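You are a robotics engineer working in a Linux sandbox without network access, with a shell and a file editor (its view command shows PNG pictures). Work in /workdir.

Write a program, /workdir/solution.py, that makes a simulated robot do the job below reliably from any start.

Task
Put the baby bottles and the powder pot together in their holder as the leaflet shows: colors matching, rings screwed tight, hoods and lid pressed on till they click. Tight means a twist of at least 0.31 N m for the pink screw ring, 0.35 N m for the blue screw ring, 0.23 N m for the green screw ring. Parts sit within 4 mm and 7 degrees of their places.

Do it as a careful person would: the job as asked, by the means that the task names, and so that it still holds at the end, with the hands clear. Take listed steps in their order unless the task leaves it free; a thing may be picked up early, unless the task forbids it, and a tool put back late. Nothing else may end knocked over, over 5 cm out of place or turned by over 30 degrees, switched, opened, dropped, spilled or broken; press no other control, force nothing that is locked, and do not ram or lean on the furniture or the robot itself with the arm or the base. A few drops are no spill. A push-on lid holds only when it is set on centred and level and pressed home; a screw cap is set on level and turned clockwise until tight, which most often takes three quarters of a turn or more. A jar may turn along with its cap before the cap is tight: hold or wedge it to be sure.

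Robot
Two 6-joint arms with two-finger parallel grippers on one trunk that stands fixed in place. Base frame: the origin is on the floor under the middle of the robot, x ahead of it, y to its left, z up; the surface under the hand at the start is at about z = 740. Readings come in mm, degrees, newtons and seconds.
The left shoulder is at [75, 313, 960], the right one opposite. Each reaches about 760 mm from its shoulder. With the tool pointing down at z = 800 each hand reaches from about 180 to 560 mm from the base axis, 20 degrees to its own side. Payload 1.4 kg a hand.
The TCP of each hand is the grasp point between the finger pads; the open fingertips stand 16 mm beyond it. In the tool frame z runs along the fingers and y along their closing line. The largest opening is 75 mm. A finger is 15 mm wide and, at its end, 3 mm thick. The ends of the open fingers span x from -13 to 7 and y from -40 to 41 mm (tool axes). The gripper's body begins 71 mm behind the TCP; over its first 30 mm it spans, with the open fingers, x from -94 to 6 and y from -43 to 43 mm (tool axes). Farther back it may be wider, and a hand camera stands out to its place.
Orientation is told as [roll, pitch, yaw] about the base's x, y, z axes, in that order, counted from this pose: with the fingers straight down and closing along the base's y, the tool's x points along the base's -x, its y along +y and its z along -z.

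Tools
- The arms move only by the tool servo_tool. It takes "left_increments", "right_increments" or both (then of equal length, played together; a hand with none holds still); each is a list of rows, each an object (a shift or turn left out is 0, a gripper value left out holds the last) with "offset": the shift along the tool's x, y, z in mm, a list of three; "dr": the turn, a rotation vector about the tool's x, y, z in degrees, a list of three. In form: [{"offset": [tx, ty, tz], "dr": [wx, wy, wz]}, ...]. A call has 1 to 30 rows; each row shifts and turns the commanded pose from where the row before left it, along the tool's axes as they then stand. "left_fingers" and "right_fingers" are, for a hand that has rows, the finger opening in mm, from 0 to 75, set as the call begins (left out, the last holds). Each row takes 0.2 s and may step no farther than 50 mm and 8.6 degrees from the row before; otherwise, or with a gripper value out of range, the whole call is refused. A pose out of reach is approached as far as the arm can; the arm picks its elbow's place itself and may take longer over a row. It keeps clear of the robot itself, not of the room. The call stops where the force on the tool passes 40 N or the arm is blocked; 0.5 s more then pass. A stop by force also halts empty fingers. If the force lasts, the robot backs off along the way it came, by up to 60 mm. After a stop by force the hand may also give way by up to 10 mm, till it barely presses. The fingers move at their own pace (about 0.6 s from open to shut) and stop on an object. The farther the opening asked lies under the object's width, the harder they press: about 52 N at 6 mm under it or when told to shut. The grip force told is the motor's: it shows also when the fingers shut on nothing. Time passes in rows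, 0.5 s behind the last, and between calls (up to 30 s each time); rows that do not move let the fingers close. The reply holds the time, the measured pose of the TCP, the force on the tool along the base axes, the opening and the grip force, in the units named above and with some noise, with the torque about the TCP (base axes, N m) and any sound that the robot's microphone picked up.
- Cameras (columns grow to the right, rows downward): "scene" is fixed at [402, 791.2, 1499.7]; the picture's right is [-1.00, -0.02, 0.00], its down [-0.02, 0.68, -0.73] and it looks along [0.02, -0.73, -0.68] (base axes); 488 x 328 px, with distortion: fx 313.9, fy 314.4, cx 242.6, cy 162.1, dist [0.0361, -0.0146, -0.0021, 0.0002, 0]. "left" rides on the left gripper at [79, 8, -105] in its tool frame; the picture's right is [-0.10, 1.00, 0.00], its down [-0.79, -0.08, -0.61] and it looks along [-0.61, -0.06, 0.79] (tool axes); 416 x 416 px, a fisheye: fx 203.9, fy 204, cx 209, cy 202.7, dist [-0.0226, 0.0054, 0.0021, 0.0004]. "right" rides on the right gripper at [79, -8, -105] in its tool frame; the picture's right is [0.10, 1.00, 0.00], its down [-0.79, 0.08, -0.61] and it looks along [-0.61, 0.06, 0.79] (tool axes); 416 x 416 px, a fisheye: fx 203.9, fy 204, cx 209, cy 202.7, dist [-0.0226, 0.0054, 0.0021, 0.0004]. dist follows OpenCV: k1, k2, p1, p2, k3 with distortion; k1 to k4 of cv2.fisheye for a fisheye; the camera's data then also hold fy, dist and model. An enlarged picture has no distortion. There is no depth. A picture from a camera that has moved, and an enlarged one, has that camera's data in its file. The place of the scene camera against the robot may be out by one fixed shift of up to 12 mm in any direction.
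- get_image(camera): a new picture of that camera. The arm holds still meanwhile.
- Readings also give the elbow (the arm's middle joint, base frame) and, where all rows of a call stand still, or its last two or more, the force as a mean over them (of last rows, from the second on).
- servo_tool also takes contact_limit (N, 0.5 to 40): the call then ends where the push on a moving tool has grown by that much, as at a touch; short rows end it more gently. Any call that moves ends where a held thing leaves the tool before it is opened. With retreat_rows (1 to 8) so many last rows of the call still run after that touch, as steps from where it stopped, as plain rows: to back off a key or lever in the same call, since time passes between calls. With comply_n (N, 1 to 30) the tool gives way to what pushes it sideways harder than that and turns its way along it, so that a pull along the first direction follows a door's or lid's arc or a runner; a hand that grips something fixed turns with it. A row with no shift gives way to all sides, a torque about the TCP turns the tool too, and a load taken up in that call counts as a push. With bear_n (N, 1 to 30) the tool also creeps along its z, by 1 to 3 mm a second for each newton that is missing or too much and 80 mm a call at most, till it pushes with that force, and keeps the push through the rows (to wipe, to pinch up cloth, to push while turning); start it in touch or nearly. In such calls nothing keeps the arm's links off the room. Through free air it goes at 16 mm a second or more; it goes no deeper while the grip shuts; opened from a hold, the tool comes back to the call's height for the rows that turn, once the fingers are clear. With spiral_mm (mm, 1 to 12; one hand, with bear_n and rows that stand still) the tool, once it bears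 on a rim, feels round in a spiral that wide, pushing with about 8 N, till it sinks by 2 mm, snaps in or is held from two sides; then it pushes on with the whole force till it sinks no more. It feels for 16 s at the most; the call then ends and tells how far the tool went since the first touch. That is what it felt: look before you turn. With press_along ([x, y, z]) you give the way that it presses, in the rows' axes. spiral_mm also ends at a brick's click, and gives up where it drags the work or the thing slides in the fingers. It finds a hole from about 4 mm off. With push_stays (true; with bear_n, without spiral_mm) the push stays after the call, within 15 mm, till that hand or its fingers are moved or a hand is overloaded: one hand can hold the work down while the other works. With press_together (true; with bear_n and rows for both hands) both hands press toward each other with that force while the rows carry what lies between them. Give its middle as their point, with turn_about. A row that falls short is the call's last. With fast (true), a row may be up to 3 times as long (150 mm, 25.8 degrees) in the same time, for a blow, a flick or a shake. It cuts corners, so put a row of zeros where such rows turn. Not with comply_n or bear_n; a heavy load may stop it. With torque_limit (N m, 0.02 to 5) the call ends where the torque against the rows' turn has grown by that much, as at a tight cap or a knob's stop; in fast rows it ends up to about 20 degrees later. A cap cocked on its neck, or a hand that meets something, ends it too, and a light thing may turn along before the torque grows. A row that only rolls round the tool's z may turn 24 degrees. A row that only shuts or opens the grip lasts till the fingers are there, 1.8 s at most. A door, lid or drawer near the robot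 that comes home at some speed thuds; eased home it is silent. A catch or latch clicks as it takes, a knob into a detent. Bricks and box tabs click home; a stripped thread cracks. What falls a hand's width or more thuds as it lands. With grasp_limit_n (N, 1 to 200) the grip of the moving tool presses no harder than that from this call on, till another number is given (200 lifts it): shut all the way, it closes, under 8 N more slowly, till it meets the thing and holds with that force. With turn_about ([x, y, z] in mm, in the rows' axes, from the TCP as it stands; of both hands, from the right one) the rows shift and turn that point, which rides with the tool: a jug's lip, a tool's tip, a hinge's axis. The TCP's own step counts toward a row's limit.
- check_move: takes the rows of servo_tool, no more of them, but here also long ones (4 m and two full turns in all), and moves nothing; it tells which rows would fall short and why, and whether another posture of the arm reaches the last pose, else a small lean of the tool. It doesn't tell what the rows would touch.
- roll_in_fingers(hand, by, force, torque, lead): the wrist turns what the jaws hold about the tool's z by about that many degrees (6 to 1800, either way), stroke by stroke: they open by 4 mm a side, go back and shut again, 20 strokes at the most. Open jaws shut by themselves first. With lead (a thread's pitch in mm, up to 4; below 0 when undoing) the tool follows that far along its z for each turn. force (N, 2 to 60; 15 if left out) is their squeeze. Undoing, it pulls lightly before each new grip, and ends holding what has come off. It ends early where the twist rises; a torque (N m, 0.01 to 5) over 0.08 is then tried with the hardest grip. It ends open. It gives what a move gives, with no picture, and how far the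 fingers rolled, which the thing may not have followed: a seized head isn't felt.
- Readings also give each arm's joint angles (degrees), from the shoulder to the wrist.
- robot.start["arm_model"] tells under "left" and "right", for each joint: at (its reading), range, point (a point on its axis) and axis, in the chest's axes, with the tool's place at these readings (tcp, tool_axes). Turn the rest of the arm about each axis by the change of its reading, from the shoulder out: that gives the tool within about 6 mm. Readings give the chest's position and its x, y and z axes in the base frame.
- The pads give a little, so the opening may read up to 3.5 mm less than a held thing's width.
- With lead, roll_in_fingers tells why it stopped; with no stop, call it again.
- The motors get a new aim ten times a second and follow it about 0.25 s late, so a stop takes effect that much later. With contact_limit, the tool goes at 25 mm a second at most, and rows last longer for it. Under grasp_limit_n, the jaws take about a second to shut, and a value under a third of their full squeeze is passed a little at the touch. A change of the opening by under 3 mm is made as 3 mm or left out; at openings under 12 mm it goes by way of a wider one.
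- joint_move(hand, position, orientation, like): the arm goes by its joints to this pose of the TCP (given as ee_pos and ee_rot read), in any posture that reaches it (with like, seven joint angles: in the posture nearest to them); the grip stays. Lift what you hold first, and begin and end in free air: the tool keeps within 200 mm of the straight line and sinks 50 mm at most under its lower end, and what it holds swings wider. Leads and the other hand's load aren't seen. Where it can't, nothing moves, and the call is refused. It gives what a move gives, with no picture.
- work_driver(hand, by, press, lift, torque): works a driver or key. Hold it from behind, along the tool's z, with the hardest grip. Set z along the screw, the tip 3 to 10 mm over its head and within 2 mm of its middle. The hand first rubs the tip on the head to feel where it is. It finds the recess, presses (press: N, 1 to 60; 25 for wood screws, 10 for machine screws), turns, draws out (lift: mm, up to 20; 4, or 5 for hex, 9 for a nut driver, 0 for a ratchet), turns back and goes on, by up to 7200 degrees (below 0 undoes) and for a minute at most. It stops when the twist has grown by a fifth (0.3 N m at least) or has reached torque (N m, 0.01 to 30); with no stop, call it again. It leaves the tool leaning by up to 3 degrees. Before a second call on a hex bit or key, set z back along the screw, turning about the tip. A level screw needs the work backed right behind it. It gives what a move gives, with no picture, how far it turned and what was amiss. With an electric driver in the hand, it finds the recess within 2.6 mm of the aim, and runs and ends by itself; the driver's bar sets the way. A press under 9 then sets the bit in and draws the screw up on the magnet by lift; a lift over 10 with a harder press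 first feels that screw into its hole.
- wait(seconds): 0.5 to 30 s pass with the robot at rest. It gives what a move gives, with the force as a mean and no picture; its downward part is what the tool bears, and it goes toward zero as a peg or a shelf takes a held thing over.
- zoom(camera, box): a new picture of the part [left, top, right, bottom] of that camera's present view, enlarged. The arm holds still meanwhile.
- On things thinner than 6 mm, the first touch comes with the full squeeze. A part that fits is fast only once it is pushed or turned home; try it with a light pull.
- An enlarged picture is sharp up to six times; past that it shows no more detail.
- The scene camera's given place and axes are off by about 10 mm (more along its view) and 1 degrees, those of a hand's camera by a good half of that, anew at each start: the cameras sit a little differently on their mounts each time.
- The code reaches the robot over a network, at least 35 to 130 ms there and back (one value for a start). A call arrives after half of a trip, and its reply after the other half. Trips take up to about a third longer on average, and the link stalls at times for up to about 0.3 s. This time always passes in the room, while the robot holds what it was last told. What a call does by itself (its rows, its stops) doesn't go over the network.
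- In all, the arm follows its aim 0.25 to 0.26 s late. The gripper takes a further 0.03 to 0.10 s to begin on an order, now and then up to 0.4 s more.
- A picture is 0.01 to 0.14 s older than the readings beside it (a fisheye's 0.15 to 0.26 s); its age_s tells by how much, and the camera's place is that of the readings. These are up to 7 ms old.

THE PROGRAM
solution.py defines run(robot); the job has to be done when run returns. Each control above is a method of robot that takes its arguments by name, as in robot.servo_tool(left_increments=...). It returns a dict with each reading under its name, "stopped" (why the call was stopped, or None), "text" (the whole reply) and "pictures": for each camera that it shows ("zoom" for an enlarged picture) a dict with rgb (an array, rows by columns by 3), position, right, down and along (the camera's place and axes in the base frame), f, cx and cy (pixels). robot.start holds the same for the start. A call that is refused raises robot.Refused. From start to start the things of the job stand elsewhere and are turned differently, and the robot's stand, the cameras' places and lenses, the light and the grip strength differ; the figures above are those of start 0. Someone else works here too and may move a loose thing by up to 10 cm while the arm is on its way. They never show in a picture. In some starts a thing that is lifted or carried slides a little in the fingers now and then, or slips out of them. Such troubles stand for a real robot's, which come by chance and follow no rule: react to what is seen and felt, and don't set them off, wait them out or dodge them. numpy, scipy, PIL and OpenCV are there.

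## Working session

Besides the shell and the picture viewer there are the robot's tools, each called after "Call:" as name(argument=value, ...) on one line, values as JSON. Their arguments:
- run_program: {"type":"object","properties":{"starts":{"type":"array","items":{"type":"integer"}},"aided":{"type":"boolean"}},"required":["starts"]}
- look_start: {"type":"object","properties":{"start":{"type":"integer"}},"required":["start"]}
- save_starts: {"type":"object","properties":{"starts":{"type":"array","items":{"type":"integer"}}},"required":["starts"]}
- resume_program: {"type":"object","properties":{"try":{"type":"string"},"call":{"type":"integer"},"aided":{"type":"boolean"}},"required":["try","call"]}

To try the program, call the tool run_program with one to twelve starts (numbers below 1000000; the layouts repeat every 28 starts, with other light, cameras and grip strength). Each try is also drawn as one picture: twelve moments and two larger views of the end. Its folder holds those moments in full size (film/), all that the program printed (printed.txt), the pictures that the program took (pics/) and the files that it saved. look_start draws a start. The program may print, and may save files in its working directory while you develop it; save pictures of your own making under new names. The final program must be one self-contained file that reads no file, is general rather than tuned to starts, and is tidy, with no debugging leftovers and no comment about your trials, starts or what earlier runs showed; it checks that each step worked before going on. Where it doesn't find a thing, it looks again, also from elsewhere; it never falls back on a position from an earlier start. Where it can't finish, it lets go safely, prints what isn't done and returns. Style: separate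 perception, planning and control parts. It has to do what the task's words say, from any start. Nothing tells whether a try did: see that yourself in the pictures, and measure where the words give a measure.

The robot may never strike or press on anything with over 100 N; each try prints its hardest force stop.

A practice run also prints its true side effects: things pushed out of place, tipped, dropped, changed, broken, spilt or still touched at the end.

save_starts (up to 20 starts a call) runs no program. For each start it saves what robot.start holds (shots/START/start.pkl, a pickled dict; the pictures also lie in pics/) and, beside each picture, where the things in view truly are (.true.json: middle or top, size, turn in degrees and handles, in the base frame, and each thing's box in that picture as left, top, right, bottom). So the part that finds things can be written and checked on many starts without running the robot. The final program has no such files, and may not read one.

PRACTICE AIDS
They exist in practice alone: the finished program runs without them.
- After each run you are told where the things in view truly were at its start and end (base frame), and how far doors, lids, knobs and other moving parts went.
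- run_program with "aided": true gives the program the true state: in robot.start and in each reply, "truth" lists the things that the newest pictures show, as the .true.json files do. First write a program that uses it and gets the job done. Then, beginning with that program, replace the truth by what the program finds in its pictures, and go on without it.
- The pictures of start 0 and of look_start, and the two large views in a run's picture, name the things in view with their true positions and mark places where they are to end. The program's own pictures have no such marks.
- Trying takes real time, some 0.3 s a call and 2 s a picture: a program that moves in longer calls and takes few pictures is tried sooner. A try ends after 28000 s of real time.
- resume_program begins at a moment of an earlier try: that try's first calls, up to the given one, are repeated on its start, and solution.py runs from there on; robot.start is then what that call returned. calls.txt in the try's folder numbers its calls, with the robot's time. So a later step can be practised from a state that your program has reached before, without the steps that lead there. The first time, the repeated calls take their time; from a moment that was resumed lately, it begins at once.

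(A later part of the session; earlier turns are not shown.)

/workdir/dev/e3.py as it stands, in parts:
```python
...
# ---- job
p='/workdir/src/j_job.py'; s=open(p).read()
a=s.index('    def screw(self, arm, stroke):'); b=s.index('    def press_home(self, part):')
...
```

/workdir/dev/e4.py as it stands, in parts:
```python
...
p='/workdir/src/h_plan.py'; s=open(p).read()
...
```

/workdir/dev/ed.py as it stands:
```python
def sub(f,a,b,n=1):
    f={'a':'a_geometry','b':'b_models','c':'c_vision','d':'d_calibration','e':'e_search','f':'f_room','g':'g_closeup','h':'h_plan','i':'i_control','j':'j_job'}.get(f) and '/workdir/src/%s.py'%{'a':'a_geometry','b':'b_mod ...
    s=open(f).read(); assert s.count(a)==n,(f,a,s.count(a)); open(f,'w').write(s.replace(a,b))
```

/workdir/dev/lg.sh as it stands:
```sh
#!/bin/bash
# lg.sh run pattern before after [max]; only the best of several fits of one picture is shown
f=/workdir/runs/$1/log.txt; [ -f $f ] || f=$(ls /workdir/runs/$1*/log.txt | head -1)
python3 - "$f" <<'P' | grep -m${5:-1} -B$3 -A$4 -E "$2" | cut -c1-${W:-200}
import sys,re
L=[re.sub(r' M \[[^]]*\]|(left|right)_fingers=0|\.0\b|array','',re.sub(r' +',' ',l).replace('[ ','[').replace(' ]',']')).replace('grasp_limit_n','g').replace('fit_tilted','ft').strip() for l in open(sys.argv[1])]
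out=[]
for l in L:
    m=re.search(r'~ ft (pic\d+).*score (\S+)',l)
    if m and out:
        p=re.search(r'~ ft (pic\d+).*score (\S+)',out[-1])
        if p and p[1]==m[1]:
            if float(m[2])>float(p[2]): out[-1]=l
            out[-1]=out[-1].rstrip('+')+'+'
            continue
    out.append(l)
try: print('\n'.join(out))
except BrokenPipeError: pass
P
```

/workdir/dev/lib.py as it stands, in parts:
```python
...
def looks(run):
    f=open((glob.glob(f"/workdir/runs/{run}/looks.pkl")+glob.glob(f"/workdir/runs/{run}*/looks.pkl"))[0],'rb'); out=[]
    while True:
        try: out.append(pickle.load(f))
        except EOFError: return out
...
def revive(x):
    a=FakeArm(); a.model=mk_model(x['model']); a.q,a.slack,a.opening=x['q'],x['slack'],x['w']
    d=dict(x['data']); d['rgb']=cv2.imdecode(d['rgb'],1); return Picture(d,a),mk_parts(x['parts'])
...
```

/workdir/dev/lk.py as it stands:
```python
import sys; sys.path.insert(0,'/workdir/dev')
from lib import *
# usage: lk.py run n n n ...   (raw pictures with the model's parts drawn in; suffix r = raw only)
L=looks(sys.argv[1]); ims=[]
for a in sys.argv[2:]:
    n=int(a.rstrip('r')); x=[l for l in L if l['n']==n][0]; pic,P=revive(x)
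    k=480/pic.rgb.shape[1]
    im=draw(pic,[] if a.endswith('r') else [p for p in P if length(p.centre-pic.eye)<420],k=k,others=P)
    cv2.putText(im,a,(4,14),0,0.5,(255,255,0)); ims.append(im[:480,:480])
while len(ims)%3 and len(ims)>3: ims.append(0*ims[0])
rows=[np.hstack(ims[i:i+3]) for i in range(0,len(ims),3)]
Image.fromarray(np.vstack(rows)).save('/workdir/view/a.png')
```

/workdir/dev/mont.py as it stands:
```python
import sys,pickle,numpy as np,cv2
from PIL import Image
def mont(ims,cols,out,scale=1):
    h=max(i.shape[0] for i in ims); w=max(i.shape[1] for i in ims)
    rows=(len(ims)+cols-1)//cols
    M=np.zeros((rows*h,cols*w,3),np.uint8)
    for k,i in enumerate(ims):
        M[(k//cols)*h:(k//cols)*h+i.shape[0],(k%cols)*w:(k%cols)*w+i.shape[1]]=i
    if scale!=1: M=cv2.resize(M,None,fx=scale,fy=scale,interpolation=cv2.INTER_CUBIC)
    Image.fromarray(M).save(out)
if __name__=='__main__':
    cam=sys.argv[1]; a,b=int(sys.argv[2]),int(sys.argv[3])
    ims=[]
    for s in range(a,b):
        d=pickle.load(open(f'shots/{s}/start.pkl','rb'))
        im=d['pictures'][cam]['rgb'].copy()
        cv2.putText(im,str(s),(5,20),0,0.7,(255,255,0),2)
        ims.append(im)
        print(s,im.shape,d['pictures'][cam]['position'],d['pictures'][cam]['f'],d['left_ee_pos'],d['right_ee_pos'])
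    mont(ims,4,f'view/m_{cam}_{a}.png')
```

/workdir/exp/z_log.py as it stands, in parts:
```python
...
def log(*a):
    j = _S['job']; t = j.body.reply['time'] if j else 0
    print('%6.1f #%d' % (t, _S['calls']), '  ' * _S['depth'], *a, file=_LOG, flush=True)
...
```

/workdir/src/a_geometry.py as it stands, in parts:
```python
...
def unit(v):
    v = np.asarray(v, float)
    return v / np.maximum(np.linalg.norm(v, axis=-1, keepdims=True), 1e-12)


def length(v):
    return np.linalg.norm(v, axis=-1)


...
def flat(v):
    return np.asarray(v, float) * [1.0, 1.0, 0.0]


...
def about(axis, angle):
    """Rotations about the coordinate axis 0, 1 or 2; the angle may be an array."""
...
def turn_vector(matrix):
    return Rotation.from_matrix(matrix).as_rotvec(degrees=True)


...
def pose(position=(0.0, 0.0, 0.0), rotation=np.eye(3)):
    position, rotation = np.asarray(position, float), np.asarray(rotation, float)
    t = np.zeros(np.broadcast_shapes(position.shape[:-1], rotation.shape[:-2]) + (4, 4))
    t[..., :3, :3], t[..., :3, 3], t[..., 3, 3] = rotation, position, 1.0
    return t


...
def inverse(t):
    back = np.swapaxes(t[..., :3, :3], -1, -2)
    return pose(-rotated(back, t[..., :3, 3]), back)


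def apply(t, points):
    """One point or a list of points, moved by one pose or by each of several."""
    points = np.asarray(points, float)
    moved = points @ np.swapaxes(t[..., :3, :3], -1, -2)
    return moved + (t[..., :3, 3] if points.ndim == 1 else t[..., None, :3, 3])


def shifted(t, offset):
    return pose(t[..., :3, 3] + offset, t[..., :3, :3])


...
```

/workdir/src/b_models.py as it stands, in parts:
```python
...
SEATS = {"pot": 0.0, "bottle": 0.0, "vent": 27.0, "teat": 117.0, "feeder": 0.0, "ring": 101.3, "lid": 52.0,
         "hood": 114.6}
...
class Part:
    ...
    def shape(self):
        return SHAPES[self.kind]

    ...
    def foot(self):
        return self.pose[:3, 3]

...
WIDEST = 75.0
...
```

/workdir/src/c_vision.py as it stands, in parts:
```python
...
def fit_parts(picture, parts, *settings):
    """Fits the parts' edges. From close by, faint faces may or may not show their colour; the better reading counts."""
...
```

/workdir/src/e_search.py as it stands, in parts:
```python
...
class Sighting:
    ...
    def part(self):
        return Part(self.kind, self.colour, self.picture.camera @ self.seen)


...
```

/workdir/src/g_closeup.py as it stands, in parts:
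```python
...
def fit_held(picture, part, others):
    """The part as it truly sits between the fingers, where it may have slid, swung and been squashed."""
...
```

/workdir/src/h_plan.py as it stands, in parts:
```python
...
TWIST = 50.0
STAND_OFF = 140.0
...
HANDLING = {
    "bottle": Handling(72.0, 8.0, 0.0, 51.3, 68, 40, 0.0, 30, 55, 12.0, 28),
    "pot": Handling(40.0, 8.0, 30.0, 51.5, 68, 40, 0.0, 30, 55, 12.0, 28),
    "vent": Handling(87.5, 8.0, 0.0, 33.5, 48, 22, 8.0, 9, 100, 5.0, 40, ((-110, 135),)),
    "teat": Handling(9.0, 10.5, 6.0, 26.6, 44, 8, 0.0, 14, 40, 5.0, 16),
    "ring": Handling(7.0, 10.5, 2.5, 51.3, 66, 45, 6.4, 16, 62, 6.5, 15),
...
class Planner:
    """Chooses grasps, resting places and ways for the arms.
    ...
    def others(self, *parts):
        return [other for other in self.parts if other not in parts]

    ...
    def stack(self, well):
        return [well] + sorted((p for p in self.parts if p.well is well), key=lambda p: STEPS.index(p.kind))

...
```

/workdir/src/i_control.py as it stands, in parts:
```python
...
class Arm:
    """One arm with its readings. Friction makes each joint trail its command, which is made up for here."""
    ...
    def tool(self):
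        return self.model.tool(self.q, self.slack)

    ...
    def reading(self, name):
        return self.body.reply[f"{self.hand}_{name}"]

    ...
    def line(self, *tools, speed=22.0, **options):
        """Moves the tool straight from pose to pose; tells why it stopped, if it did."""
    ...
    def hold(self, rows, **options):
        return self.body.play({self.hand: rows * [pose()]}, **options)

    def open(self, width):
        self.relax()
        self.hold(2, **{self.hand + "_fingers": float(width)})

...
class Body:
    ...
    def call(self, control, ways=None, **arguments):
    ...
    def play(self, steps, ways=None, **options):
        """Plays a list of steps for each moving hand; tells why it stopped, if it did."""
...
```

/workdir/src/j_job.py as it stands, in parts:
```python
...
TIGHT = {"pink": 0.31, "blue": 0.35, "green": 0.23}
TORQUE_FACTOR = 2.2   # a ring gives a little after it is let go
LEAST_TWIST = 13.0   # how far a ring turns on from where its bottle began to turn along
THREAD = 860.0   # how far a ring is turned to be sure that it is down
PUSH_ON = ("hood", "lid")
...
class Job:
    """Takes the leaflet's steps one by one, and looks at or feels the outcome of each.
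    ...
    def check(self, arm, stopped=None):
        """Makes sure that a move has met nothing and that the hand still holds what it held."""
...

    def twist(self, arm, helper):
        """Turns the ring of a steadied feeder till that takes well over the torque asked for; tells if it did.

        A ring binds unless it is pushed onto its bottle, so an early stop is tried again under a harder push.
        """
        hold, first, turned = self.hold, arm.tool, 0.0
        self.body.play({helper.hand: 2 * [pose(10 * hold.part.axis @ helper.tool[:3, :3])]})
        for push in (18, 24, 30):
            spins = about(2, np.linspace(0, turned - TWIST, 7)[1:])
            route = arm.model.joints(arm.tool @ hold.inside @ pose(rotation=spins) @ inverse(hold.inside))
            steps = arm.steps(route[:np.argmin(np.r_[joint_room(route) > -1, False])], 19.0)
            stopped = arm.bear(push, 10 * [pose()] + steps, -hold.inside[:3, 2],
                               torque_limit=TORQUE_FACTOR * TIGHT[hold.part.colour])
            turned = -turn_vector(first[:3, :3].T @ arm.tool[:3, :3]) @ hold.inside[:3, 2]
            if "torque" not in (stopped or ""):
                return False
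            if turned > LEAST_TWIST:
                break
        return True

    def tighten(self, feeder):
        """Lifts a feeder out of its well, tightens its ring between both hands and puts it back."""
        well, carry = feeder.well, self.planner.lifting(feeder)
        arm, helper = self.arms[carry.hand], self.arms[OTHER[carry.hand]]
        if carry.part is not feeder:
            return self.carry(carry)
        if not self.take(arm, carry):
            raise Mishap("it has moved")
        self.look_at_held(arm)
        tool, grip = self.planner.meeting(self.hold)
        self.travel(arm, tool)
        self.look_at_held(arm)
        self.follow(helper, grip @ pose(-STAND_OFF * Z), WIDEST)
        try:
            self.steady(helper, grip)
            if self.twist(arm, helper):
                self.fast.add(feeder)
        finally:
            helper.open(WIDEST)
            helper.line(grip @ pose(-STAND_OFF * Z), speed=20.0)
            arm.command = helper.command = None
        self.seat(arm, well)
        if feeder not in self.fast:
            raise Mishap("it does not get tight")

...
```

```bash
cd /workdir/dev; cat > p4.py <<'E'
from ed import sub
import re
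s=open('/workdir/src/j_job.py').read()
a=s.index('    def twist(self'); b=s.index('    def tighten(self')
s=s[:a]+'''    def twist(self, arm, helper):
        """Turns the ring of a steadied feeder well past the torque asked for; tells if it got there.

        A ring binds unless it is pushed onto its bottle. Both arms give under the torque, so the turn is measured
        between the hands, and they are eased back before one lets go.
        """
        inside, needed = self.hold.inside, TIGHT[self.hold.part.colour] + TORQUE_FRICTION
        axis, first = inside[:3, 2], inverse(helper.tool) @ arm.tool
        step = inside @ pose(rotation=about(2, -2.5)) @ inverse(inside)
        self.body.play({helper.hand: 2 * [pose(10 * self.hold.part.axis @ helper.tool[:3, :3])]})
        self.check(arm, arm.bear(20, 8 * [pose()], -axis))
        rows, turned, tight = 0, 0.0, False
        while not tight and 2.5 * rows < TWIST + 10:
            count = int(np.clip((FIRM_TWIST - turned) / 2.0, 2, 11))
            self.check(arm, arm.bear(20, count * [step] + 2 * [pose()], -axis))
            rows += count
            turned = -turn_vector((inverse(first) @ inverse(helper.tool) @ arm.tool)[:3, :3]) @ axis
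            tight = turned > FIRM_TWIST - 2 and arm.reading("ft_torque") @ arm.tool[:3, :3] @ axis > needed
        back = int(0.8 * max(rows - turned / 2.5, 0))
        arm.bear(1, back * [inverse(step)] + (18 - min(back, 12)) * [pose()], -axis)
        return tight

'''+s[b:]
open('/workdir/src/j_job.py','w').write(s)
sub('j','''TORQUE_FACTOR = 2.2   # a ring gives a little after it is let go
LEAST_TWIST = 13.0   # how far a ring turns on from where its bottle began to turn along
''','''TORQUE_FRICTION = 0.2   # what the joints' friction may add to a torque that is read
FIRM_TWIST = 24.0   # how far a ring is turned on from where its bottle began to turn along
''')
sub('j','''            helper.open(WIDEST)
            helper.line(grip @ pose(-STAND_OFF * Z), speed=20.0)
            arm.command = helper.command = None
''','''            helper.open(WIDEST)
            helper.line(helper.tool @ pose(-45 * Z), grip @ pose(-STAND_OFF * Z), speed=20.0)
''')
E
PYTHONPATH=. python3 p4.py; cd ..; cat > exp/zz.py <<'E'

def yaws(job, arm, tag, colour):
    T=job.body.call('get_image',camera='scene').get('truth')
    if not T: return
    d={t['name']:t for t in T}
    r,b=d.get(colour+' screw ring'),d.get(colour+' baby bottle')
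    s = 'TRUE %s' % tag
    if r and b: s+=' ring %s tilt %s/%s yaw %s/%s rel %s' % (r['centre'],r['tilt'],b['tilt'],r['yaw'],b['yaw'],(b['yaw']-r['yaw'])%360)
    else: s+=' '+str(list(d))[:200]
    log(s)
_tw = Job.twist
def _twist(self, arm, helper):
    c=self.hold.part.colour; first=inverse(helper.tool) @ arm.tool; axis=self.hold.inside[:3,2]
    if AIDED: yaws(self, arm, 'before', c)
    def bear(*a, **k):
        r = Arm.bear(arm, *a, **k)
        log('TW turned %.1f torque %.2f helper %.2f push %.1f' % (-turn_vector((inverse(first) @ inverse(helper.tool) @ arm.tool)[:3, :3]) @ axis, arm.reading("ft_torque") @ arm.tool[:3, :3] @ axis, helper.reading("ft_torque") @ arm.tool[:3, :3] @ axis, arm.reading("ft_force") @ arm.tool[:3, :3] @ axis), helper.opening)
        return r
    arm.bear = bear
    try: r = _tw(self, arm, helper)
    finally: del arm.bear
    if AIDED: yaws(self, arm, 'after', c)
    return r
Job.twist = _twist
E
W=190 dev/lg.sh 049_start3 "MISHAP it does not sit right" 20 0 3 2>/dev/null | grep -v "look_at_held [LR]$"
```

```text
541.5 #303 sight_seat L pink well@[306.5 96.9 768.]/0
546.2 #306 ~ ft pic92 teal vent@[280.1 139.2 977.4]/5 d[-1.2 -1. -1.6] score 0.58 [vent tube [286, 135, 935] yaw -66 tilt 4 z[884, 987]]+
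546.2 #306 look_at_held -> None inside [-45.2 0.2 83.9] axis [51. 0. -86.]
546.2 #307 ~ fit_parts pic93 ['well', 'bottle'] Fit q0.15 s0.41 d[-5.1 4.1 1.9]
548.7 #310 ~ ft pic95 teal vent@[333.8 140.9 978.7]/1 d[0.2 -0.1 0.3] score 0.52 [vent tube [344, 139, 937] yaw -68 tilt 2 z[886, 987]]+
548.7 #310 look_at_held -> None inside [-45.4 -1.6 83.4] axis [51. 2. -86.]
548.7 #311 ~ fit_parts pic96 ['well', 'bottle'] Fit q0.87 s1.00 d[-7.1 3. -1.3]
548.7 #311 sight_seat -> (T[301.8 102.6 876.6] yaw 54 lean -31, [299.4 99.9 781.7])
548.7 #311 lower_on L T[301.8 102.6 876.6] yaw 54 lean -31 [299.4 99.9 781.7]
554.6 #313 centre [0.7 0.1 -96.7] -> [0.7 0.1 -96.7] 0
555.8 #314 . l 3 contact_limit=16 T[300. 102.9 877.5] yaw 54 lean -31 F [-0.8, -0.3, 1] w 33.2
555.8 #315 ~ ft pic97 teal vent@[297.6 100.2 869.8]/0 d[0. -0.2 -0.4] score 0.57 [vent tube [301, 101, 831] yaw -63 tilt 1 z[781, 882]]+
555.8 #315 look_at_held -> None inside [-45.3 -2.2 83.7] axis [51. 3. -86.]
555.8 #315 lower_on -> True
555.8 #315 lowered [-2. 0. 0.7]
559.9 #317 inspect L teal vent@[306.5 96.9 862.5]/0 [299.4 99.9 773.7]
559.9 #318 ~ ft pic98 teal vent@[293.6 100.8 875.3]/8 d[-5.8 0.9 14.1] score 0.99 [vent tube [297, 101, 831] yaw -63 tilt 8 z[778, 884]]
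559.9 #318 MISHAP it does not sit right
559.9 #318 MISHAP it does not sit right
--
617.4 #358 lower_on -> False
617.4 #358 lowered [2.5 -0.4 6.]
618.9 #359 sight_seat L pink well@[303.9 98.7 768.]/0
620.1 #362 ~ ft pic113 amber teat@[329.1 144. 916.5]/0 d[-0.1 -0. 0.4] score 0.74 [rubber teat [334, 142, 924] yaw 100 tilt 0 z[906, 942]]
620.1 #362 look_at_held -> None inside [-4.5 0. 18.5] axis [10. 1. -100.]
620.1 #363 ~ fit_parts pic114 ['bottle', 'vent'] Fit q0.91 s0.94 d[-0.4 1.8 3.4]
620.1 #363 ~ overlap vent 0.96
620.1 #363 sight_seat -> (T[301.6 100.9 887.2] yaw 10 lean -6, [304.2 101.5 868.4])
620.1 #363 lower_on L T[301.6 100.9 887.2] yaw 10 lean -6 [304.2 101.5 868.4]
624.2 #365 centre [0.3 0.2 -14.] -> [0.3 0.2 -14.] 0
626 #366 . l 5 contact_limit=16 T[300.2 99.3 895.2] yaw 9 lean -6 F [1.5, -1.2, 6.6] w 22.4
626 #367 ~ ft pic115 amber teat@[303.7 100. 881.1]/6 d[0.9 0.2 -3.1] score 0.69 [rubber teat [305, 100, 891] yaw 100 tilt 5 z[872, 911]]
626 #367 look_at_held -> None inside [-6.5 0.5 21.4] axis [19. -4. -98.]
626 #367 lower_on -> True
626 #367 lowered [0.1 -1. 4.8]
627.4 #368 . l 2 left_fingers=44 T[297.6 100.3 889.3] yaw 10 lean -6 F [0.23, 0.08, 1.27] w 44 thud, thud, thud, thud
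629 #369 inspect L amber teat@[304.6 99.7 873.]/0 [304.2 101.5 868.4]
629 #370 ~ ft pic116 amber teat@[302. 101.5 874.6]/7 d[-2.2 -0.1 -1.8] score 0.00 [vent tube [310, 100, 825] yaw -59 tilt 0 z[775, 875]]+
629 #370 MISHAP it does not sit right
```

```bash
cd /workdir; W=190 dev/lg.sh 049_start3 "MISHAP it does not sit right" 0 75 1 2>/dev/null | grep -v "look_at_held [LR]$" | head -64; cd dev; python3 lk.py 049_start3 98 100 109 112 114 115
```

```text
559.9 #318 MISHAP it does not sit right
559.9 #318 MISHAP it does not sit right
559.9 #318 let_go
559.9 #318 === step, cpu 139
559.9 #318 take L Carry(left teal vent@[300.7 97.8 875.3]/8 lean 5 -> seat [306. 97. 863.] lean 5 cost 1.2)
564.9 #322 ~ judge pic100 Sight 0.92 teal vent@[294.2 103.8 872.5]/8 d[-1. 0.4 -0.7] [vent tube [297, 101, 831] yaw -63 tilt 8 z[778, 884]]
570 #324 centre [1.2 0.5 1.1] -> [1.2 0.5 1.1] 0
572.8 #325 . l 6 g=22  T[292.6 104. 877.8] yaw -10 lean 5 F [-0.25, -0.01, 0.83] w 33.4
574.8 #326 take -> True
574.8 #326 seat L pink well@[306.8 100.2 768.]/0
574.8 #326 sight_seat L pink well@[306.8 100.2 768.]/0
575.6 #329 ~ ft pic102 teal vent@[315.5 97.6 971.8]/8 d[9. -1.5 -3.] score 0.34 [vent tube [319, 98, 932] yaw -61 tilt 8 z[879, 985]]+
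575.6 #329 look_at_held -> None inside [9. 4.6 94.5] axis [-22. -5. -97.]
575.6 #330 ~ fit_parts pic103 ['well', 'bottle'] Fit q0.62 s0.85 d[1.2 1.2 -3.]
575.6 #330 sight_seat -> (T[292.5 102.9 874.3] yaw -10 lean 13, [304. 100.4 780.])
575.6 #330 lower_on L T[292.5 102.9 874.3] yaw -10 lean 13 [304. 100.4 780.]
587.9 #336 centre [0.2 -3.3 -95.7] -> [0.6 0.1 -95.] 4
589.3 #337 . l 3 contact_limit=16 T[292.6 102.7 876.4] yaw -10 lean 12 F [0, 0.8, 4.4] w 33.4
589.3 #338 ~ ft pic104 teal vent@[303.6 100.2 870.]/1 d[-0.4 0. 0.4] score 0.21 [vent tube [304, 104, 831] yaw -61 tilt 0 z[781, 881]]+
589.3 #338 look_at_held -> None inside [9. 4.6 94.5] axis [-22. -5. -97.]
589.3 #338 lower_on -> True
589.3 #338 lowered [-0.3 -0.5 2.1]
593.5 #340 inspect L teal vent@[302.8 99.2 862.5]/0 [304. 100.4 772.]
593.5 #341 ~ ft pic105 teal vent@[302.7 100.1 869.]/3 d[-1.3 -0.3 9.5] score 0.97 [vent tube [310, 100, 825] yaw -59 tilt 0 z[775, 875]]
593.5 #341 === step, cpu 143
593.5 #341 take L Carry(left amber teat@[424.5 357.8 748.]/0 lean -5 -> seat [303. 99. 873.] lean -5 cost 0.8)
598 #345 ~ judge pic107 Sight 0.91 amber teat@[422.6 364.5 747.3]/0 d[-0.5 0.4 -0.7] [rubber teat [425, 359, 758] yaw 100 tilt 0 z[740, 776]]
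602.1 #347 centre [1.7 0.1 2.1] -> [1.7 0.1 2.1] 0
605.4 #348 . l 6 g=8  T[421.1 365. 757.1] yaw 9 lean -5 F [-0.75, -0.21, 0.75] w 21.8
607 #349 take -> True
607 #349 seat L pink well@[302.8 99.2 768.]/0
607 #349 sight_seat L pink well@[302.8 99.2 768.]/0
610 #352 ~ ft pic109 amber teat@[330.7 146.3 917.1]/0 d[1.1 0.3 -0.8] score 0.76 [rubber teat [336, 145, 923] yaw 100 tilt 0 z[905, 941]]
610 #352 look_at_held -> None inside [-4.3 0.1 18.3] axis [9. -0. -100.]
610 #353 ~ fit_parts pic110 ['bottle', 'vent'] Fit q0.79 s0.94 d[-0.1 2.9 5.2]
610 #353 ~ overlap vent 0.96
610 #353 sight_seat -> (T[301.2 101. 888.9] yaw 9 lean -5, [303.8 101.5 870.2])
610 #353 lower_on L T[301.2 101. 888.9] yaw 9 lean -5 [303.8 101.5 870.2]
615.7 #356 centre [0.6 -2.4 -13.8] -> [-0.7 0.6 -14.2] 1
617.4 #357 . l 5 contact_limit=16 T[303.3 100.9 895.4] yaw 10 lean -5 F [0.8, -0.4, 5.4] w 21.8
617.4 #358 ~ ft pic111 amber teat@[306.2 101.3 884.2]/1 d[0.3 0. -0.6] score 0.63 [rubber teat [308, 102, 893] yaw 100 tilt 1 z[874, 911]]
617.4 #358 look_at_held -> None inside [-4.6 0. 18.9] axis [9. 1. -100.]
617.4 #358 lower_on -> False
617.4 #358 lowered [2.5 -0.4 6.]
618.9 #359 sight_seat L pink well@[303.9 98.7 768.]/0
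620.1 #362 ~ ft pic113 amber teat@[329.1 144. 916.5]/0 d[-0.1 -0. 0.4] score 0.74 [rubber teat [334, 142, 924] yaw 100 tilt 0 z[906, 942]]
620.1 #362 look_at_held -> None inside [-4.5 0. 18.5] axis [10. 1. -100.]
620.1 #363 ~ fit_parts pic114 ['bottle', 'vent'] Fit q0.91 s0.94 d[-0.4 1.8 3.4]
620.1 #363 ~ overlap vent 0.96
620.1 #363 sight_seat -> (T[301.6 100.9 887.2] yaw 10 lean -6, [304.2 101.5 868.4])
620.1 #363 lower_on L T[301.6 100.9 887.2] yaw 10 lean -6 [304.2 101.5 868.4]
624.2 #365 centre [0.3 0.2 -14.] -> [0.3 0.2 -14.] 0
626 #366 . l 5 contact_limit=16 T[300.2 99.3 895.2] yaw 9 lean -6 F [1.5, -1.2, 6.6] w 22.4
626 #367 ~ ft pic115 amber teat@[303.7 100. 881.1]/6 d[0.9 0.2 -3.1] score 0.69 [rubber teat [305, 100, 891] yaw 100 tilt 5 z[872, 911]]
626 #367 look_at_held -> None inside [-6.5 0.5 21.4] axis [19. -4. -98.]
626 #367 lower_on -> True
626 #367 lowered [0.1 -1. 4.8]
627.4 #368 . l 2 left_fingers=44 T[297.6 100.3 889.3] yaw 10 lean -6 F [0.23, 0.08, 1.27] w 44 thud, thud, thud, thud
629 #369 inspect L amber teat@[304.6 99.7 873.]/0 [304.2 101.5 868.4]
629 #370 ~ ft pic116 amber teat@[302. 101.5 874.6]/7 d[-2.2 -0.1 -1.8] score 0.00 [vent tube [310, 100, 825] yaw -59 tilt 0 z[775, 875]]+
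629 #370 MISHAP it does not sit right
629 #370 MISHAP it does not sit right
629 #370 let_go
629 #370 === step, cpu 146
```

View /workdir/view/a.png

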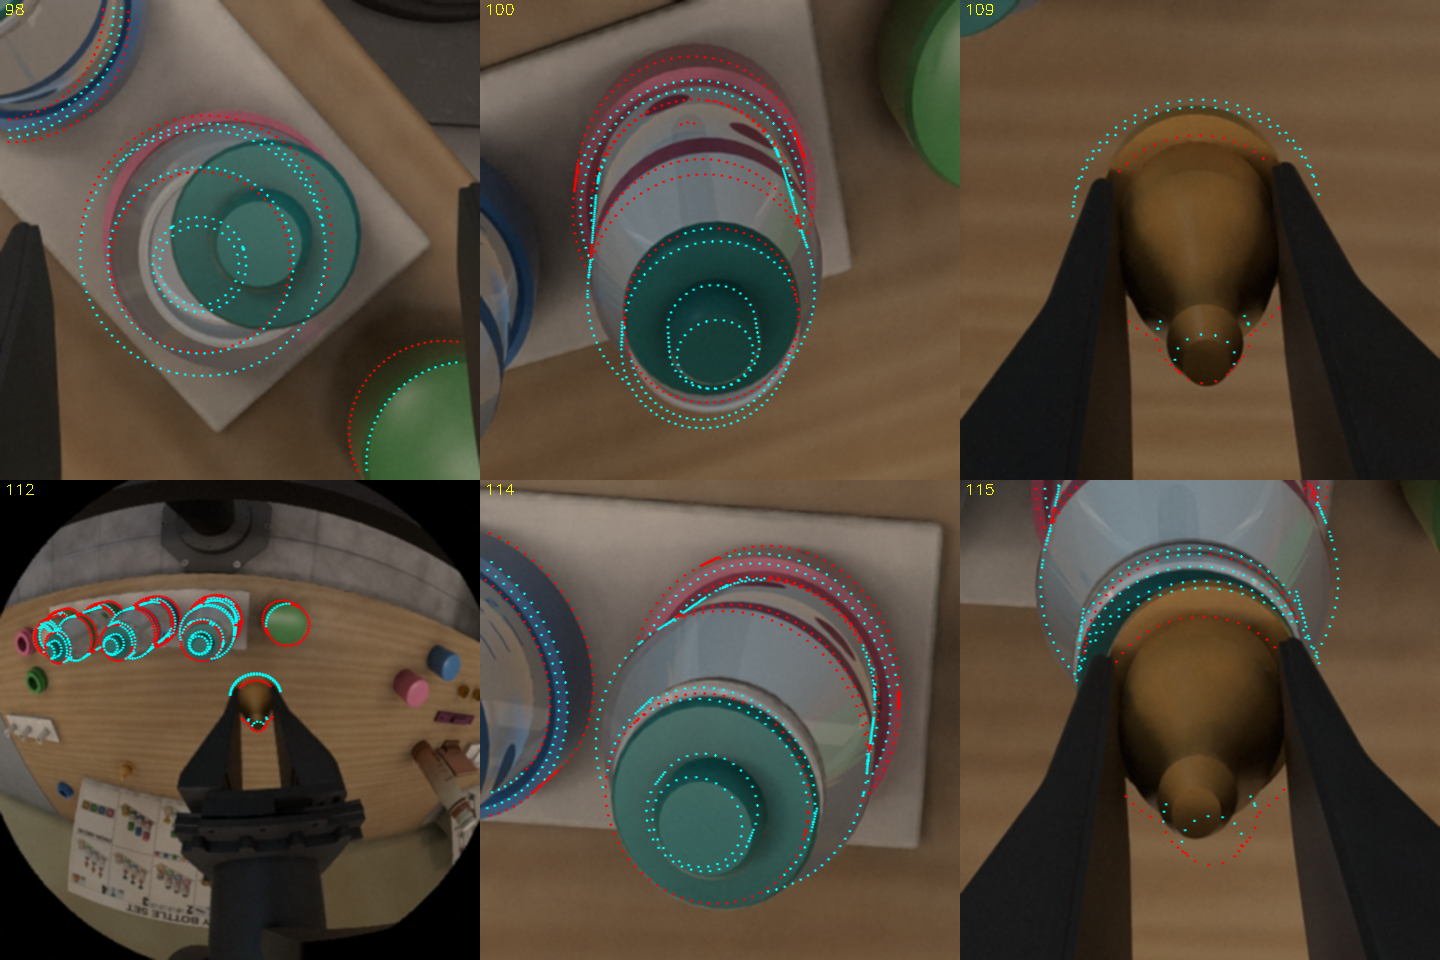

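```bash
cd /workdir; cat src/c_vision.py | sed -n 60,296p
```

```text
        angle = seen = np.minimum(length(plane), 1.6)[..., None]
        for _ in range(4):
            angle = angle + seen - self.bent(angle)
        return np.concatenate([unit(plane) * np.sin(angle), np.cos(angle)], -1)

    def covers(self, pixels, margin=3.0):
        inside = np.all((pixels >= margin) & (pixels <= self.size - 1 - margin), -1)
        return inside & (length(pixels - self.middle) < 222 - margin) if self.fisheye else inside


class Picture:
    """A hand camera's picture with its lens, its colour maps and the arm's state when it was taken."""

    def __init__(self, data, arm):
        self.lens, self.model, self.q, self.slack = Lens(data), arm.model, arm.q, arm.slack
        self.rgb = cv2.GaussianBlur(data["rgb"].astype(np.float32), (0, 0), 0.7)
        self.opening, self.gripper = arm.opening, gripper_blocks(arm.opening)
        self.maps, self.shows_faint = {}, False
        self.locate()

    def locate(self):
        self.tool = self.model.tool(self.q, self.slack)
        self.camera = self.tool @ self.model.mount
        self.eye = self.camera[:3, 3]

    def pixel_size(self, point):
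        return length(point - self.eye) / self.lens.focal[0]

    def pixels(self, points):
        return self.lens.project(apply(inverse(self.camera), points))

    def rays(self, pixels):
        return self.lens.rays(pixels) @ self.camera[:3, :3].T

    def on_level(self, pixels, z):
        rays = self.rays(pixels)
        return self.eye + rays * ((z - self.eye[2]) / np.minimum(rays[..., 2:], -1e-3))

    def paint(self, part):
        return self.colour(part.colour, part.shape.vivid)

    def painted(self, shape):
        return shape.painted | shape.faint if self.shows_faint else shape.painted

    def colour(self, name, vivid=1.0):
        """How much each pixel looks like the colour, from 0 to 1."""
        if (name, vivid) not in self.maps:
            chroma = log_chroma(self.rgb) - self.model.tint + WOOD_TINT
            strength, light = length(chroma), self.rgb.max(-1)
            if name == "wood":
                match = ramp(length(chroma - WOOD_TINT), 0.15, 0.08)
            elif name == "cream":
                match = ramp(length(chroma - 0.45 * WOOD_TINT), 0.16, 0.08) * ramp(light, 55, 75)
            elif name == "grey":
                match = ramp(strength, 0.4, 0.25)
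            else:
                hue, spread, low, high = COLOURS[name]
                match = ramp(np.abs(wrap(heading(chroma) - hue)), 1.4 * spread, 0.7 * spread)
                match *= ramp(strength / vivid - low, -0.09, 0.09) * ramp(strength - high, 0.09, -0.09)
                match *= ramp(light, 25, 45)
            self.maps[name, vivid] = match.astype(np.float32)
        return self.maps[name, vivid]

    def hidden(self, points, others=()):
        """Which points lie behind the gripper or behind one of the given parts."""
        return occluded(self.eye, points, [(b, self.tool) for b in self.gripper] + [(p.shape, p.pose) for p in others])

    def grid(self, step):
        columns, rows = (np.arange(step / 2 - 0.5, size, step) for size in self.lens.size)
        return np.stack(np.meshgrid(columns, rows), -1)

    def open_view(self, parts=()):
        """A mask of the pixels that show neither the gripper nor one of the parts."""
        pixels = self.grid(4)
        blocked = self.hidden(self.eye + 900.0 * self.rays(pixels.reshape(-1, 2))).reshape(pixels.shape[:2])
        blocked = ndimage.binary_dilation(blocked | ~self.lens.covers(pixels)).astype(np.uint8)
        blocked = cv2.resize(blocked, self.rgb.shape[1::-1], interpolation=cv2.INTER_NEAREST)
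        for part in parts:
            if self.sees(part.centre, -30):
                hull = cv2.convexHull(np.round(self.pixels(part.skin)).astype(np.int32))
                cv2.fillConvexPoly(blocked, hull, 1)
                cv2.polylines(blocked, [hull], True, 1, int(8 / self.pixel_size(part.centre)) + 1)
        return blocked == 0

    def sees(self, point, margin=3.0):
        return (point - self.eye) @ self.camera[:3, 2] > 10 and self.lens.covers(self.pixels(point), margin)


@dataclass
class Outline:
    """Edge points of a part as a picture should show them."""
    points: np.ndarray
    pixels: np.ndarray
    normals: np.ndarray
    coloured: np.ndarray
    share: float


@dataclass
class Fit:
    """The motion that lays parts on a picture, how well their edges then agree and how much of them shows."""
    motion: np.ndarray
    quality: float = 0.0
    share: float = 0.0


def outline(picture, part, others=()):
    """The visible edges; the normal of a colour edge points away from the colour."""
    shape, local = part.shape, np.linalg.inv(part.pose)
    eye = apply(local, picture.eye)
    points, tangents = shape.edges(eye, max(2.5 * picture.pixel_size(part.centre), 1.6))
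    world = apply(part.pose, points)
    pixels = picture.pixels(world)
    normals = unit(picture.pixels(apply(part.pose, points + 0.1 * tangents)) - pixels)[:, ::-1] * [1, -1]
    sight = points - eye
    reach, _ = shape.hit(eye, sight * (1 - 1.0 / length(sight))[:, None])
    paint, face = [], []
    for sign in (-1, 1):
        t, segment = shape.hit(eye, picture.rays(pixels + 1.6 * sign * normals) @ local[:3, :3].T)
        paint.append(np.isfinite(t) & picture.painted(shape)[segment])
        face.append(np.where(np.isfinite(t), segment, -1))
    normals[paint[1] & ~paint[0]] *= -1
    own = (reach > 1) & (face[0] != face[1])
    shown = own & picture.lens.covers(pixels)
    shown[shown] = ~picture.hidden(world[shown], others)
    return Outline(world[shown], pixels[shown], normals[shown], (paint[0] != paint[1])[shown],
                   shown.sum() / max(own.sum(), 1))


def best_shift(picture, edges, reach):
    """The shift in the picture that best lays the colour edges of (part, outline) pairs on the colours' borders."""
    step = max(1.0, reach / 14)
    line = np.arange(-reach, reach + 0.01, step)
    shifts = np.stack(np.meshgrid(line, line), -1).reshape(-1, 1, 2)
    pick = slice(None, None, sum(edge.coloured.sum() for _, edge in edges) // 100 + 1)
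    scores = []
    for part, edge in edges:
        if edge.coloured.any():
            pixels, gap = edge.pixels[edge.coloured][pick], max(1.5, step) * edge.normals[edge.coloured][pick]
            match = picture.paint(part)
            scores.append(sample(match, shifts + pixels - gap) - sample(match, shifts + pixels + gap))
    return shifts[np.argmax(np.hstack(scores).mean(1) - 0.05 * length(shifts[:, 0]) / reach), 0]


def find_edges(picture, part, edge, reach):
    """For each model point: how far along its normal the picture's edge lies, and how clear it is."""
    offsets = np.arange(-np.ceil(reach) - 2.5, np.ceil(reach) + 2.6, 0.5)
    line = edge.pixels[:, None] + offsets[:, None] * edge.normals[:, None]
    rgb, match = sample(picture.rgb, line), sample(picture.paint(part), line)
    change = length(rgb[:, 6:-4] - rgb[:, 4:-6]) / (rgb.mean((1, 2))[:, None] + 15)
    border = np.clip(match[:, :-10] - match[:, 10:], 0, 1)
    offsets = offsets[5:-5]
    gate = np.where(edge.coloured[:, None], 0.15 + border, 1.0)
    score = np.sqrt(change) * gate * np.exp(-0.5 * (offsets / (1.2 * reach)) ** 2)
    score[:, 1:-1] *= (change[:, 1:-1] >= change[:, :-2]) & (change[:, 1:-1] >= change[:, 2:])
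    best = score[:, 1:-1].argmax(1) + 1
    rows = np.arange(len(best))
    before, peak, after = (change[rows, best + k] for k in (-1, 0, 1))
    fine = np.clip(0.5 * (before - after) / np.minimum(before - 2 * peak + after, -1e-6), -1, 1)
    clear = ramp(peak, 0.015, 0.06) * (score[rows, best] > 0)
    trust = np.where(edge.coloured, 0.2 + 0.8 * ramp(border[rows, best], 0, 0.5), 0.5)
    return offsets[best] + 0.5 * fine, clear * trust


def fit_edges(picture, parts, search, spread, tilt=0.0, others=(), axes=np.eye(3), pivot=None):
    """Fits parts, as one rigid body, to the picture's edges, from a guess that is off by up to search mm.

    spread and tilt tell how far the body may shift along each of the axes and turn about them, at the pivot.
    """
    doubts = (np.maximum(np.broadcast_to(v, 3), 1e-3) for v in (spread, tilt))
    prior = block_diag(*(axes @ np.diag(doubt ** -2.0) @ axes.T for doubt in doubts))
    pivot = np.mean([part.centre for part in parts], 0) if pivot is None else pivot
    pixel = picture.pixel_size(pivot)
    state = np.zeros(6)

    def motion():
        return shifted(turned(pose(), turn(state[3:]), pivot), state[:3])

    def visible_edges():
        now = [part.at(motion() @ part.pose) for part in parts]
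        edges = [(part, outline(picture, part, [*others, *(p for p in now if p is not part)])) for part in now]
        return [(part, edge) for part, edge in edges if len(edge.points)]

    edges = visible_edges()
    if search > 2.5 * pixel and sum(edge.coloured.sum() for _, edge in edges) >= 8:
        wanted = picture.rays(picture.pixels(pivot) + best_shift(picture, edges, search / pixel))
        across = (np.eye(3) - np.outer(wanted, wanted)) / 0.05
        state[:3] = np.linalg.solve(across + prior[:3, :3], across @ (picture.eye - pivot))
    for reach in np.geomspace(max(3.0, min(search, 3.5) / pixel), 2.0, 5):
        edges = visible_edges()
        if sum(len(edge.points) for _, edge in edges) < 12:
            return Fit(pose())
        found = [find_edges(picture, part, edge, reach) for part, edge in edges]
        offset, clear = (np.concatenate(column) for column in zip(*found))
        points, pixels, normals, coloured = (np.concatenate([getattr(edge, key) for _, edge in edges])
                                             for key in ("points", "pixels", "normals", "coloured"))
        slope = np.stack([np.sum((picture.pixels(points + 0.1 * a) - pixels) * normals, 1) / 0.1
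                          for a in np.eye(3)], 1)
        slope, step = np.c_[slope, np.radians(1.0) * np.cross(points - pivot - state[:3], slope)], np.zeros(6)
        for width in (reach, 0.6 * reach, 0.4 * reach, 0.4 * reach):
            miss = offset - slope @ step
            weight = clear / (1 + (miss / width) ** 2) ** 2 * min(1.0, 60 / len(clear)) / 0.5 ** 2
            normal = slope.T @ (weight[:, None] * slope)
            step = np.linalg.solve(normal + prior, slope.T @ (weight * offset) - prior @ state)
        state += step
    close = np.abs(offset - slope @ step) < max(0.8, 0.4 / pixel)
    judged = coloured if coloured.sum() >= 8 else np.ones(len(close), bool)
    return Fit(motion(), float(np.mean((clear * close)[judged])), max(edge.share for _, edge in edges))


def fit_parts(picture, parts, *settings):
    """Fits the parts' edges. From close by, faint faces may or may not show their colour; the better reading counts."""
    either, options = not picture.lens.fisheye and any(part.shape.faint.any() for part in parts), []
    for picture.shows_faint in (False, True)[:1 + either]:
        options.append((fit_edges(picture, parts, *settings), picture.shows_faint))
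    fit, picture.shows_faint = max(options, key=lambda option: option[0].quality)
    return fit


def overlap(picture, part, others=()):
    """How well the colour fills the part's painted faces, and only those, from 0 to 1."""
    shape, local = part.shape, np.linalg.inv(part.pose)
    corners = picture.pixels(apply(part.pose, box([-shape.radius, shape.radius], [-shape.radius, shape.radius],
                                                  [0, shape.height])))
    lines = np.linspace(corners.min(0) - 2, corners.max(0) + 2, 40 if shape.height > 90 else 26)
    pixels = np.stack(np.meshgrid(*lines.T), -1).reshape(-1, 2)
    rays = picture.rays(pixels)
    t, segment = shape.hit(apply(local, picture.eye), rays @ local[:3, :3].T)
    on = np.isfinite(t)
    points = picture.eye + rays * np.where(on, t - 0.5, length(part.centre - picture.eye) + 60)[:, None]
    shown = picture.lens.covers(pixels) & ~picture.hidden(points, others)
    painted = on & picture.painted(shape)[segment]
    if (painted & shown).sum() < 6:
        return 0.0
    match = sample(picture.paint(part), pixels[:, None])[:, 0] * shown
    stray = match[~painted] * np.where(on[~painted], 0.3, 1.0)
    return float(match[painted].sum() / ((painted & shown).sum() + stray.sum()))
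```

```bash
cd /workdir/dev; cat > gate.py <<'E'
from lib import *
import re
res=[]
for run in sorted(glob.glob('/workdir/runs/'+sys.argv[1])):
    name=run.split('/')[-1]; log=open(run+'/log.txt').read()
    low={int(m[1]):np.array([float(v) for v in m[2].split()]) for m in re.finditer(r'fit_tilted pic(\d+)[^\n]*\n[^\n]*look_at_held ->[^\n]*\n[^\n]*lower_on ->[^\n]*\n[^\n]*lowered \[(.*?)\]',log)}
    for x in looks(name):
        if x['n'] not in low or x['held'] is None or not x['truth']: continue
        pic,P=revive(x); held=P[x['held']]; pl=Planner({},None,P)
        well=min(pl.wells,key=lambda w:length(flat(w.foot-held.centre))); stack=[p for p in pl.stack(well) if p is not held]
        held,score=fit_held(pic,held,pl.others(held))
        seat=held.foot-low[x['n']]
        shown=[p.at(shifted(p.pose,flat(seat-well.foot))) for p in stack[1:]]
        fit=fit_parts(pic,shown,5.0,(4,4,2.0),0.0,[held]+[p for p in P if p not in stack and p is not P[x['held']]])
        top=apply(fit.motion,shown[0].foot)
        T=x['truth']; b=[t for t in T if 'baby' in t['name']]; h=[t for t in T if held.kind in t['name']]
        if not b or not h: continue
        b=min(b,key=lambda t:length(flat(np.array(t['centre'])-well.foot))); h=min(h,key=lambda t:length(flat(np.array(t['centre'])-well.foot)))
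        true=np.array(h['centre'])-b['centre']; true[2]=h['foot_top_z'][0]-b['foot_top_z'][0]
        at=apply(held.pose,held.shape.middle); meas=at-top; meas[2]=held.foot[2]-top[2]
        ol=at-seat; ol[2]=low[x['n']][2]+SEATS[held.kind]+HANDLING[held.kind].early
        ax=pic.tool[:3,0]; ax=unit(flat(ax)); R=np.array([ax,np.cross(Z,ax),Z])
        res.append((held.kind,R@(meas-true),R@(ol-true)))
        print(name,x['n'],held.kind,'s%.2f q%.2f'%(score,fit.quality),'joint',res[-1][1].round(1),'open',res[-1][2].round(1),'tilt',h['tilt'],flush=True)
for k in ('teat','vent'):
    for i in (1,2):
        a=np.array([r[i] for r in res if r[0]==k]); print(k,['','joint','open'][i],len(a),a.mean(0),a.std(0),np.abs(a).max(0))
E
(OMP_NUM_THREADS=1 python3 gate.py '049_start[1345]' > o1.txt &  OMP_NUM_THREADS=1 python3 gate.py '049_start[12][012]' > o2.txt; wait); cat o1.txt o2.txt
```

```text
049_start1 54 vent s0.57 q0.83 joint [0.9 0.5 0.1] open [1.3 1.1 0.5] tilt 1
049_start1 65 vent s0.67 q0.48 joint [-0.5 -0.4  2.7] open [-0.1 -0.   0.3] tilt 0
049_start1 76 vent s0.60 q0.95 joint [1.8 0.4 0.8] open [4.2 0.6 4. ] tilt 1
049_start1 83 teat s0.79 q0.42 joint [0.2 0.2 5.5] open [1.6 0.1 1.2] tilt 6
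049_start1 87 teat s0.52 q0.33 joint [ 1.9  0.8 10.5] open [2.6 0.  7.1] tilt 5
049_start1 91 teat s0.68 q0.60 joint [1.7 0.6 2.3] open [0.6 0.9 1.9] tilt 1
049_start1 98 teat s0.75 q0.78 joint [-2.7 -0.1  1. ] open [-1.7 -1.6  0.2] tilt 6
049_start1 105 teat s0.63 q0.73 joint [-0.5  0.2 -0.7] open [-0.3 -0.3  0. ] tilt 1
049_start1 109 teat s0.65 q0.61 joint [ 3.7  1.3 -0.4] open [-1.2  0.6  1.6] tilt 4
049_start1 113 teat s0.59 q0.57 joint [6.  2.9 3.8] open [ 0.6 -1.5  4.9] tilt 8
049_start1 123 teat s0.72 q0.44 joint [1.8 0.2 3.3] open [-0.3  0.3  3.5] tilt 6
049_start3 69 vent s0.70 q0.64 joint [-2.  -0.1 -0.7] open [-1.5  0.2  0.1] tilt 0
049_start3 76 vent s0.66 q0.47 joint [0.1 0.8 3.5] open [-0.4 -0.2  5.8] tilt 1
049_start3 80 vent s0.64 q0.49 joint [-0.2  0.   3.5] open [1.5 0.2 5.3] tilt 1
049_start3 87 vent s0.64 q0.34 joint [-1.2  1.4  9.7] open [ 0.1  1.2 -2.6] tilt 0
049_start3 97 vent s0.56 q0.19 joint [-2.3  4.8 10.1] open [-2.9  5.5  2.7] tilt 1
049_start3 104 vent s0.21 q0.77 joint [ 0.1  0.5 -0.2] open [-5.4  3.   4.1] tilt 0
049_start3 111 teat s0.63 q0.74 joint [-0.3  0.   0.3] open [-2.9  2.6 -3. ] tilt 1
049_start3 115 teat s0.69 q0.75 joint [-0.9 -0.4 -0.9] open [-2.3  2.5 -2.2] tilt 5
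049_start3 142 teat s0.65 q0.60 joint [ 1.8 -0.   3.8] open [-0.1 -1.1  0.9] tilt 1
049_start3 149 teat s0.48 q0.86 joint [0.9 0.4 0.7] open [ 0.6 -0.4  1.1] tilt 0
049_start3 153 teat s0.47 q0.73 joint [ 0.3 -0.4  0.7] open [-1.1 -0.7  2.3] tilt 3
049_start4 51 vent s0.59 q0.94 joint [ 1.8  0.2 -0. ] open [5.3 1.7 4.5] tilt 1
049_start4 67 vent s0.63 q0.80 joint [ 2.9 -0.3 -0.7] open [ 3.   0.3 -0.6] tilt 0
049_start4 77 vent s0.59 q0.50 joint [ 0.2 -0.5  3.1] open [ 0.2 -3.1  1.3] tilt 1
049_start4 84 teat s0.75 q0.53 joint [7.3 0.3 5.8] open [-1.4  5.5 -1. ] tilt 5
049_start4 88 teat s0.74 q0.39 joint [ 9.7 -0.1  5.2] open [-1.   2.5 -1.6] tilt 1
049_start4 92 teat s0.61 q0.43 joint [5.  1.1 2.8] open [0.8 0.1 2.1] tilt 2
049_start4 99 teat s0.63 q0.90 joint [-1.7  1.6 11.9] open [ 2.  -0.2 14.3] tilt 29
049_start4 103 teat s0.65 q0.94 joint [0.1 0.3 0.7] open [ 3.4 -1.2  2.6] tilt 4
049_start4 110 teat s0.81 q0.50 joint [ 2.8 -0.3  3. ] open [ 0.8 -0.2  2.3] tilt 3
049_start5 62 vent s0.70 q0.89 joint [-0.6  0.2 -0.9] open [-0.3 -2.  -1.9] tilt 1
049_start5 69 vent s0.49 q0.21 joint [-1.4 -3.   2.6] open [-0.3 -2.7  6.8] tilt 1
teat joint 19 [1.96 0.46 3.12] [3.09 0.79 3.42] [ 9.67  2.9  11.89]
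teat open 19 [0.05 0.41 2.01] [1.62 1.72 3.72] [ 3.44  5.49 14.3 ]
vent joint 14 [-0.03  0.33  2.4 ] [1.44 1.57 3.44] [ 2.89  4.8  10.08]
vent open 14 [0.34 0.41 2.16] [2.64 2.14 2.87] [5.43 5.48 6.8 ]
049_start11 144 vent s0.45 q0.83 joint [ 1.6  0.8 -0. ] open [ 1.8  0.4 -0.7] tilt 2
049_start11 151 vent s0.52 q0.88 joint [ 0.3 -0.2  0.1] open [ 0.1 -2.2 -0.5] tilt 1
049_start11 165 vent s0.54 q0.97 joint [ 0.6 -0.7  0.4] open [-0.9 -0.1 -0.4] tilt 1
049_start11 172 teat s0.77 q0.34 joint [-0.2  0.2  1.3] open [ 0.7 -0.2  3.7] tilt 6
049_start11 179 teat s0.88 q0.69 joint [0.1 0.3 4.3] open [-0.2  1.1  1.1] tilt 1
049_start11 186 teat s0.66 q0.65 joint [ 2.2 -0.5  3.2] open [ 0.8 -0.3  2.5] tilt 0
049_start12 66 vent s0.53 q0.89 joint [-12.7  -0.7   4.3] open [-10.1  -1.7   8.3] tilt 1
049_start12 70 vent s0.44 q0.54 joint [ 3.   0.1 -0.8] open [4.4 0.8 4.6] tilt 1
049_start12 103 vent s0.77 q0.47 joint [0.4 0.  3.2] open [-0.7 -1.1  1.1] tilt 0
049_start12 120 vent s0.58 q0.48 joint [-0.4  0.   4.2] open [ 0.6 -2.6 -1.4] tilt 1
049_start12 127 teat s0.56 q0.05 joint [-9.6  9.3  1.9] open [-11.7  10.3  -0.8] tilt 3
049_start12 131 teat s0.55 q0.06 joint [-8.1  5.4 -0.9] open [-8.9  6.8 -0.4] tilt 2
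049_start12 135 teat s0.56 q0.59 joint [-1.6  0.9 -1.5] open [-1.4  1.9  0.1] tilt 1
049_start12 141 teat s0.76 q0.68 joint [-0.   0.6  3.7] open [1.8 2.1 1.6] tilt 1
049_start12 145 teat s0.74 q0.37 joint [ 1.7 -0.2  3.1] open [ 0.2 -0.6  1.7] tilt 1
049_start12 152 teat s0.72 q0.89 joint [1.2 0.1 1. ] open [1.3 0.4 1.5] tilt 0
049_start12 159 teat s0.58 q0.52 joint [-0.7 -0.   0.7] open [-0.8  0.7  3.1] tilt 5
049_start20 51 vent s0.62 q0.49 joint [-0.5  0.4  2.8] open [-0.3 -0.8  1.8] tilt 1
049_start20 58 vent s0.96 q0.85 joint [-0.2 -0.2 -0.6] open [-1.6  2.7  8.1] tilt 1
049_start20 62 vent s0.97 q0.98 joint [ 0.6  0.1 -1.6] open [-1.6  1.9  4.7] tilt 2
049_start20 69 vent s0.64 q0.41 joint [-1.2  0.2  6.5] open [-0.2 -0.8  2.3] tilt 0
049_start20 76 teat s0.77 q0.56 joint [-0.2 -0.7  1.5] open [-1.7 -0.8  1. ] tilt 6
049_start20 83 teat s0.79 q0.85 joint [1.4 0.1 3.9] open [ 0.1 -1.3  2.5] tilt 0
049_start20 90 teat s0.73 q0.49 joint [2.1 1.8 3.3] open [0.8 1.2 3.2] tilt 0
teat joint 13 [-0.9   1.33  1.96] [3.58 2.74 1.74] [9.61 9.3  4.27]
teat open 13 [-1.47  1.65  1.6 ] [3.93 3.18 1.34] [11.7  10.28  3.7 ]
vent joint 11 [-0.77 -0.01  1.67] [3.93 0.41 2.51] [12.74  0.76  6.54]
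vent open 11 [-0.79 -0.33  2.54] [3.37 1.58 3.3 ] [10.14  2.66  8.3 ]
```

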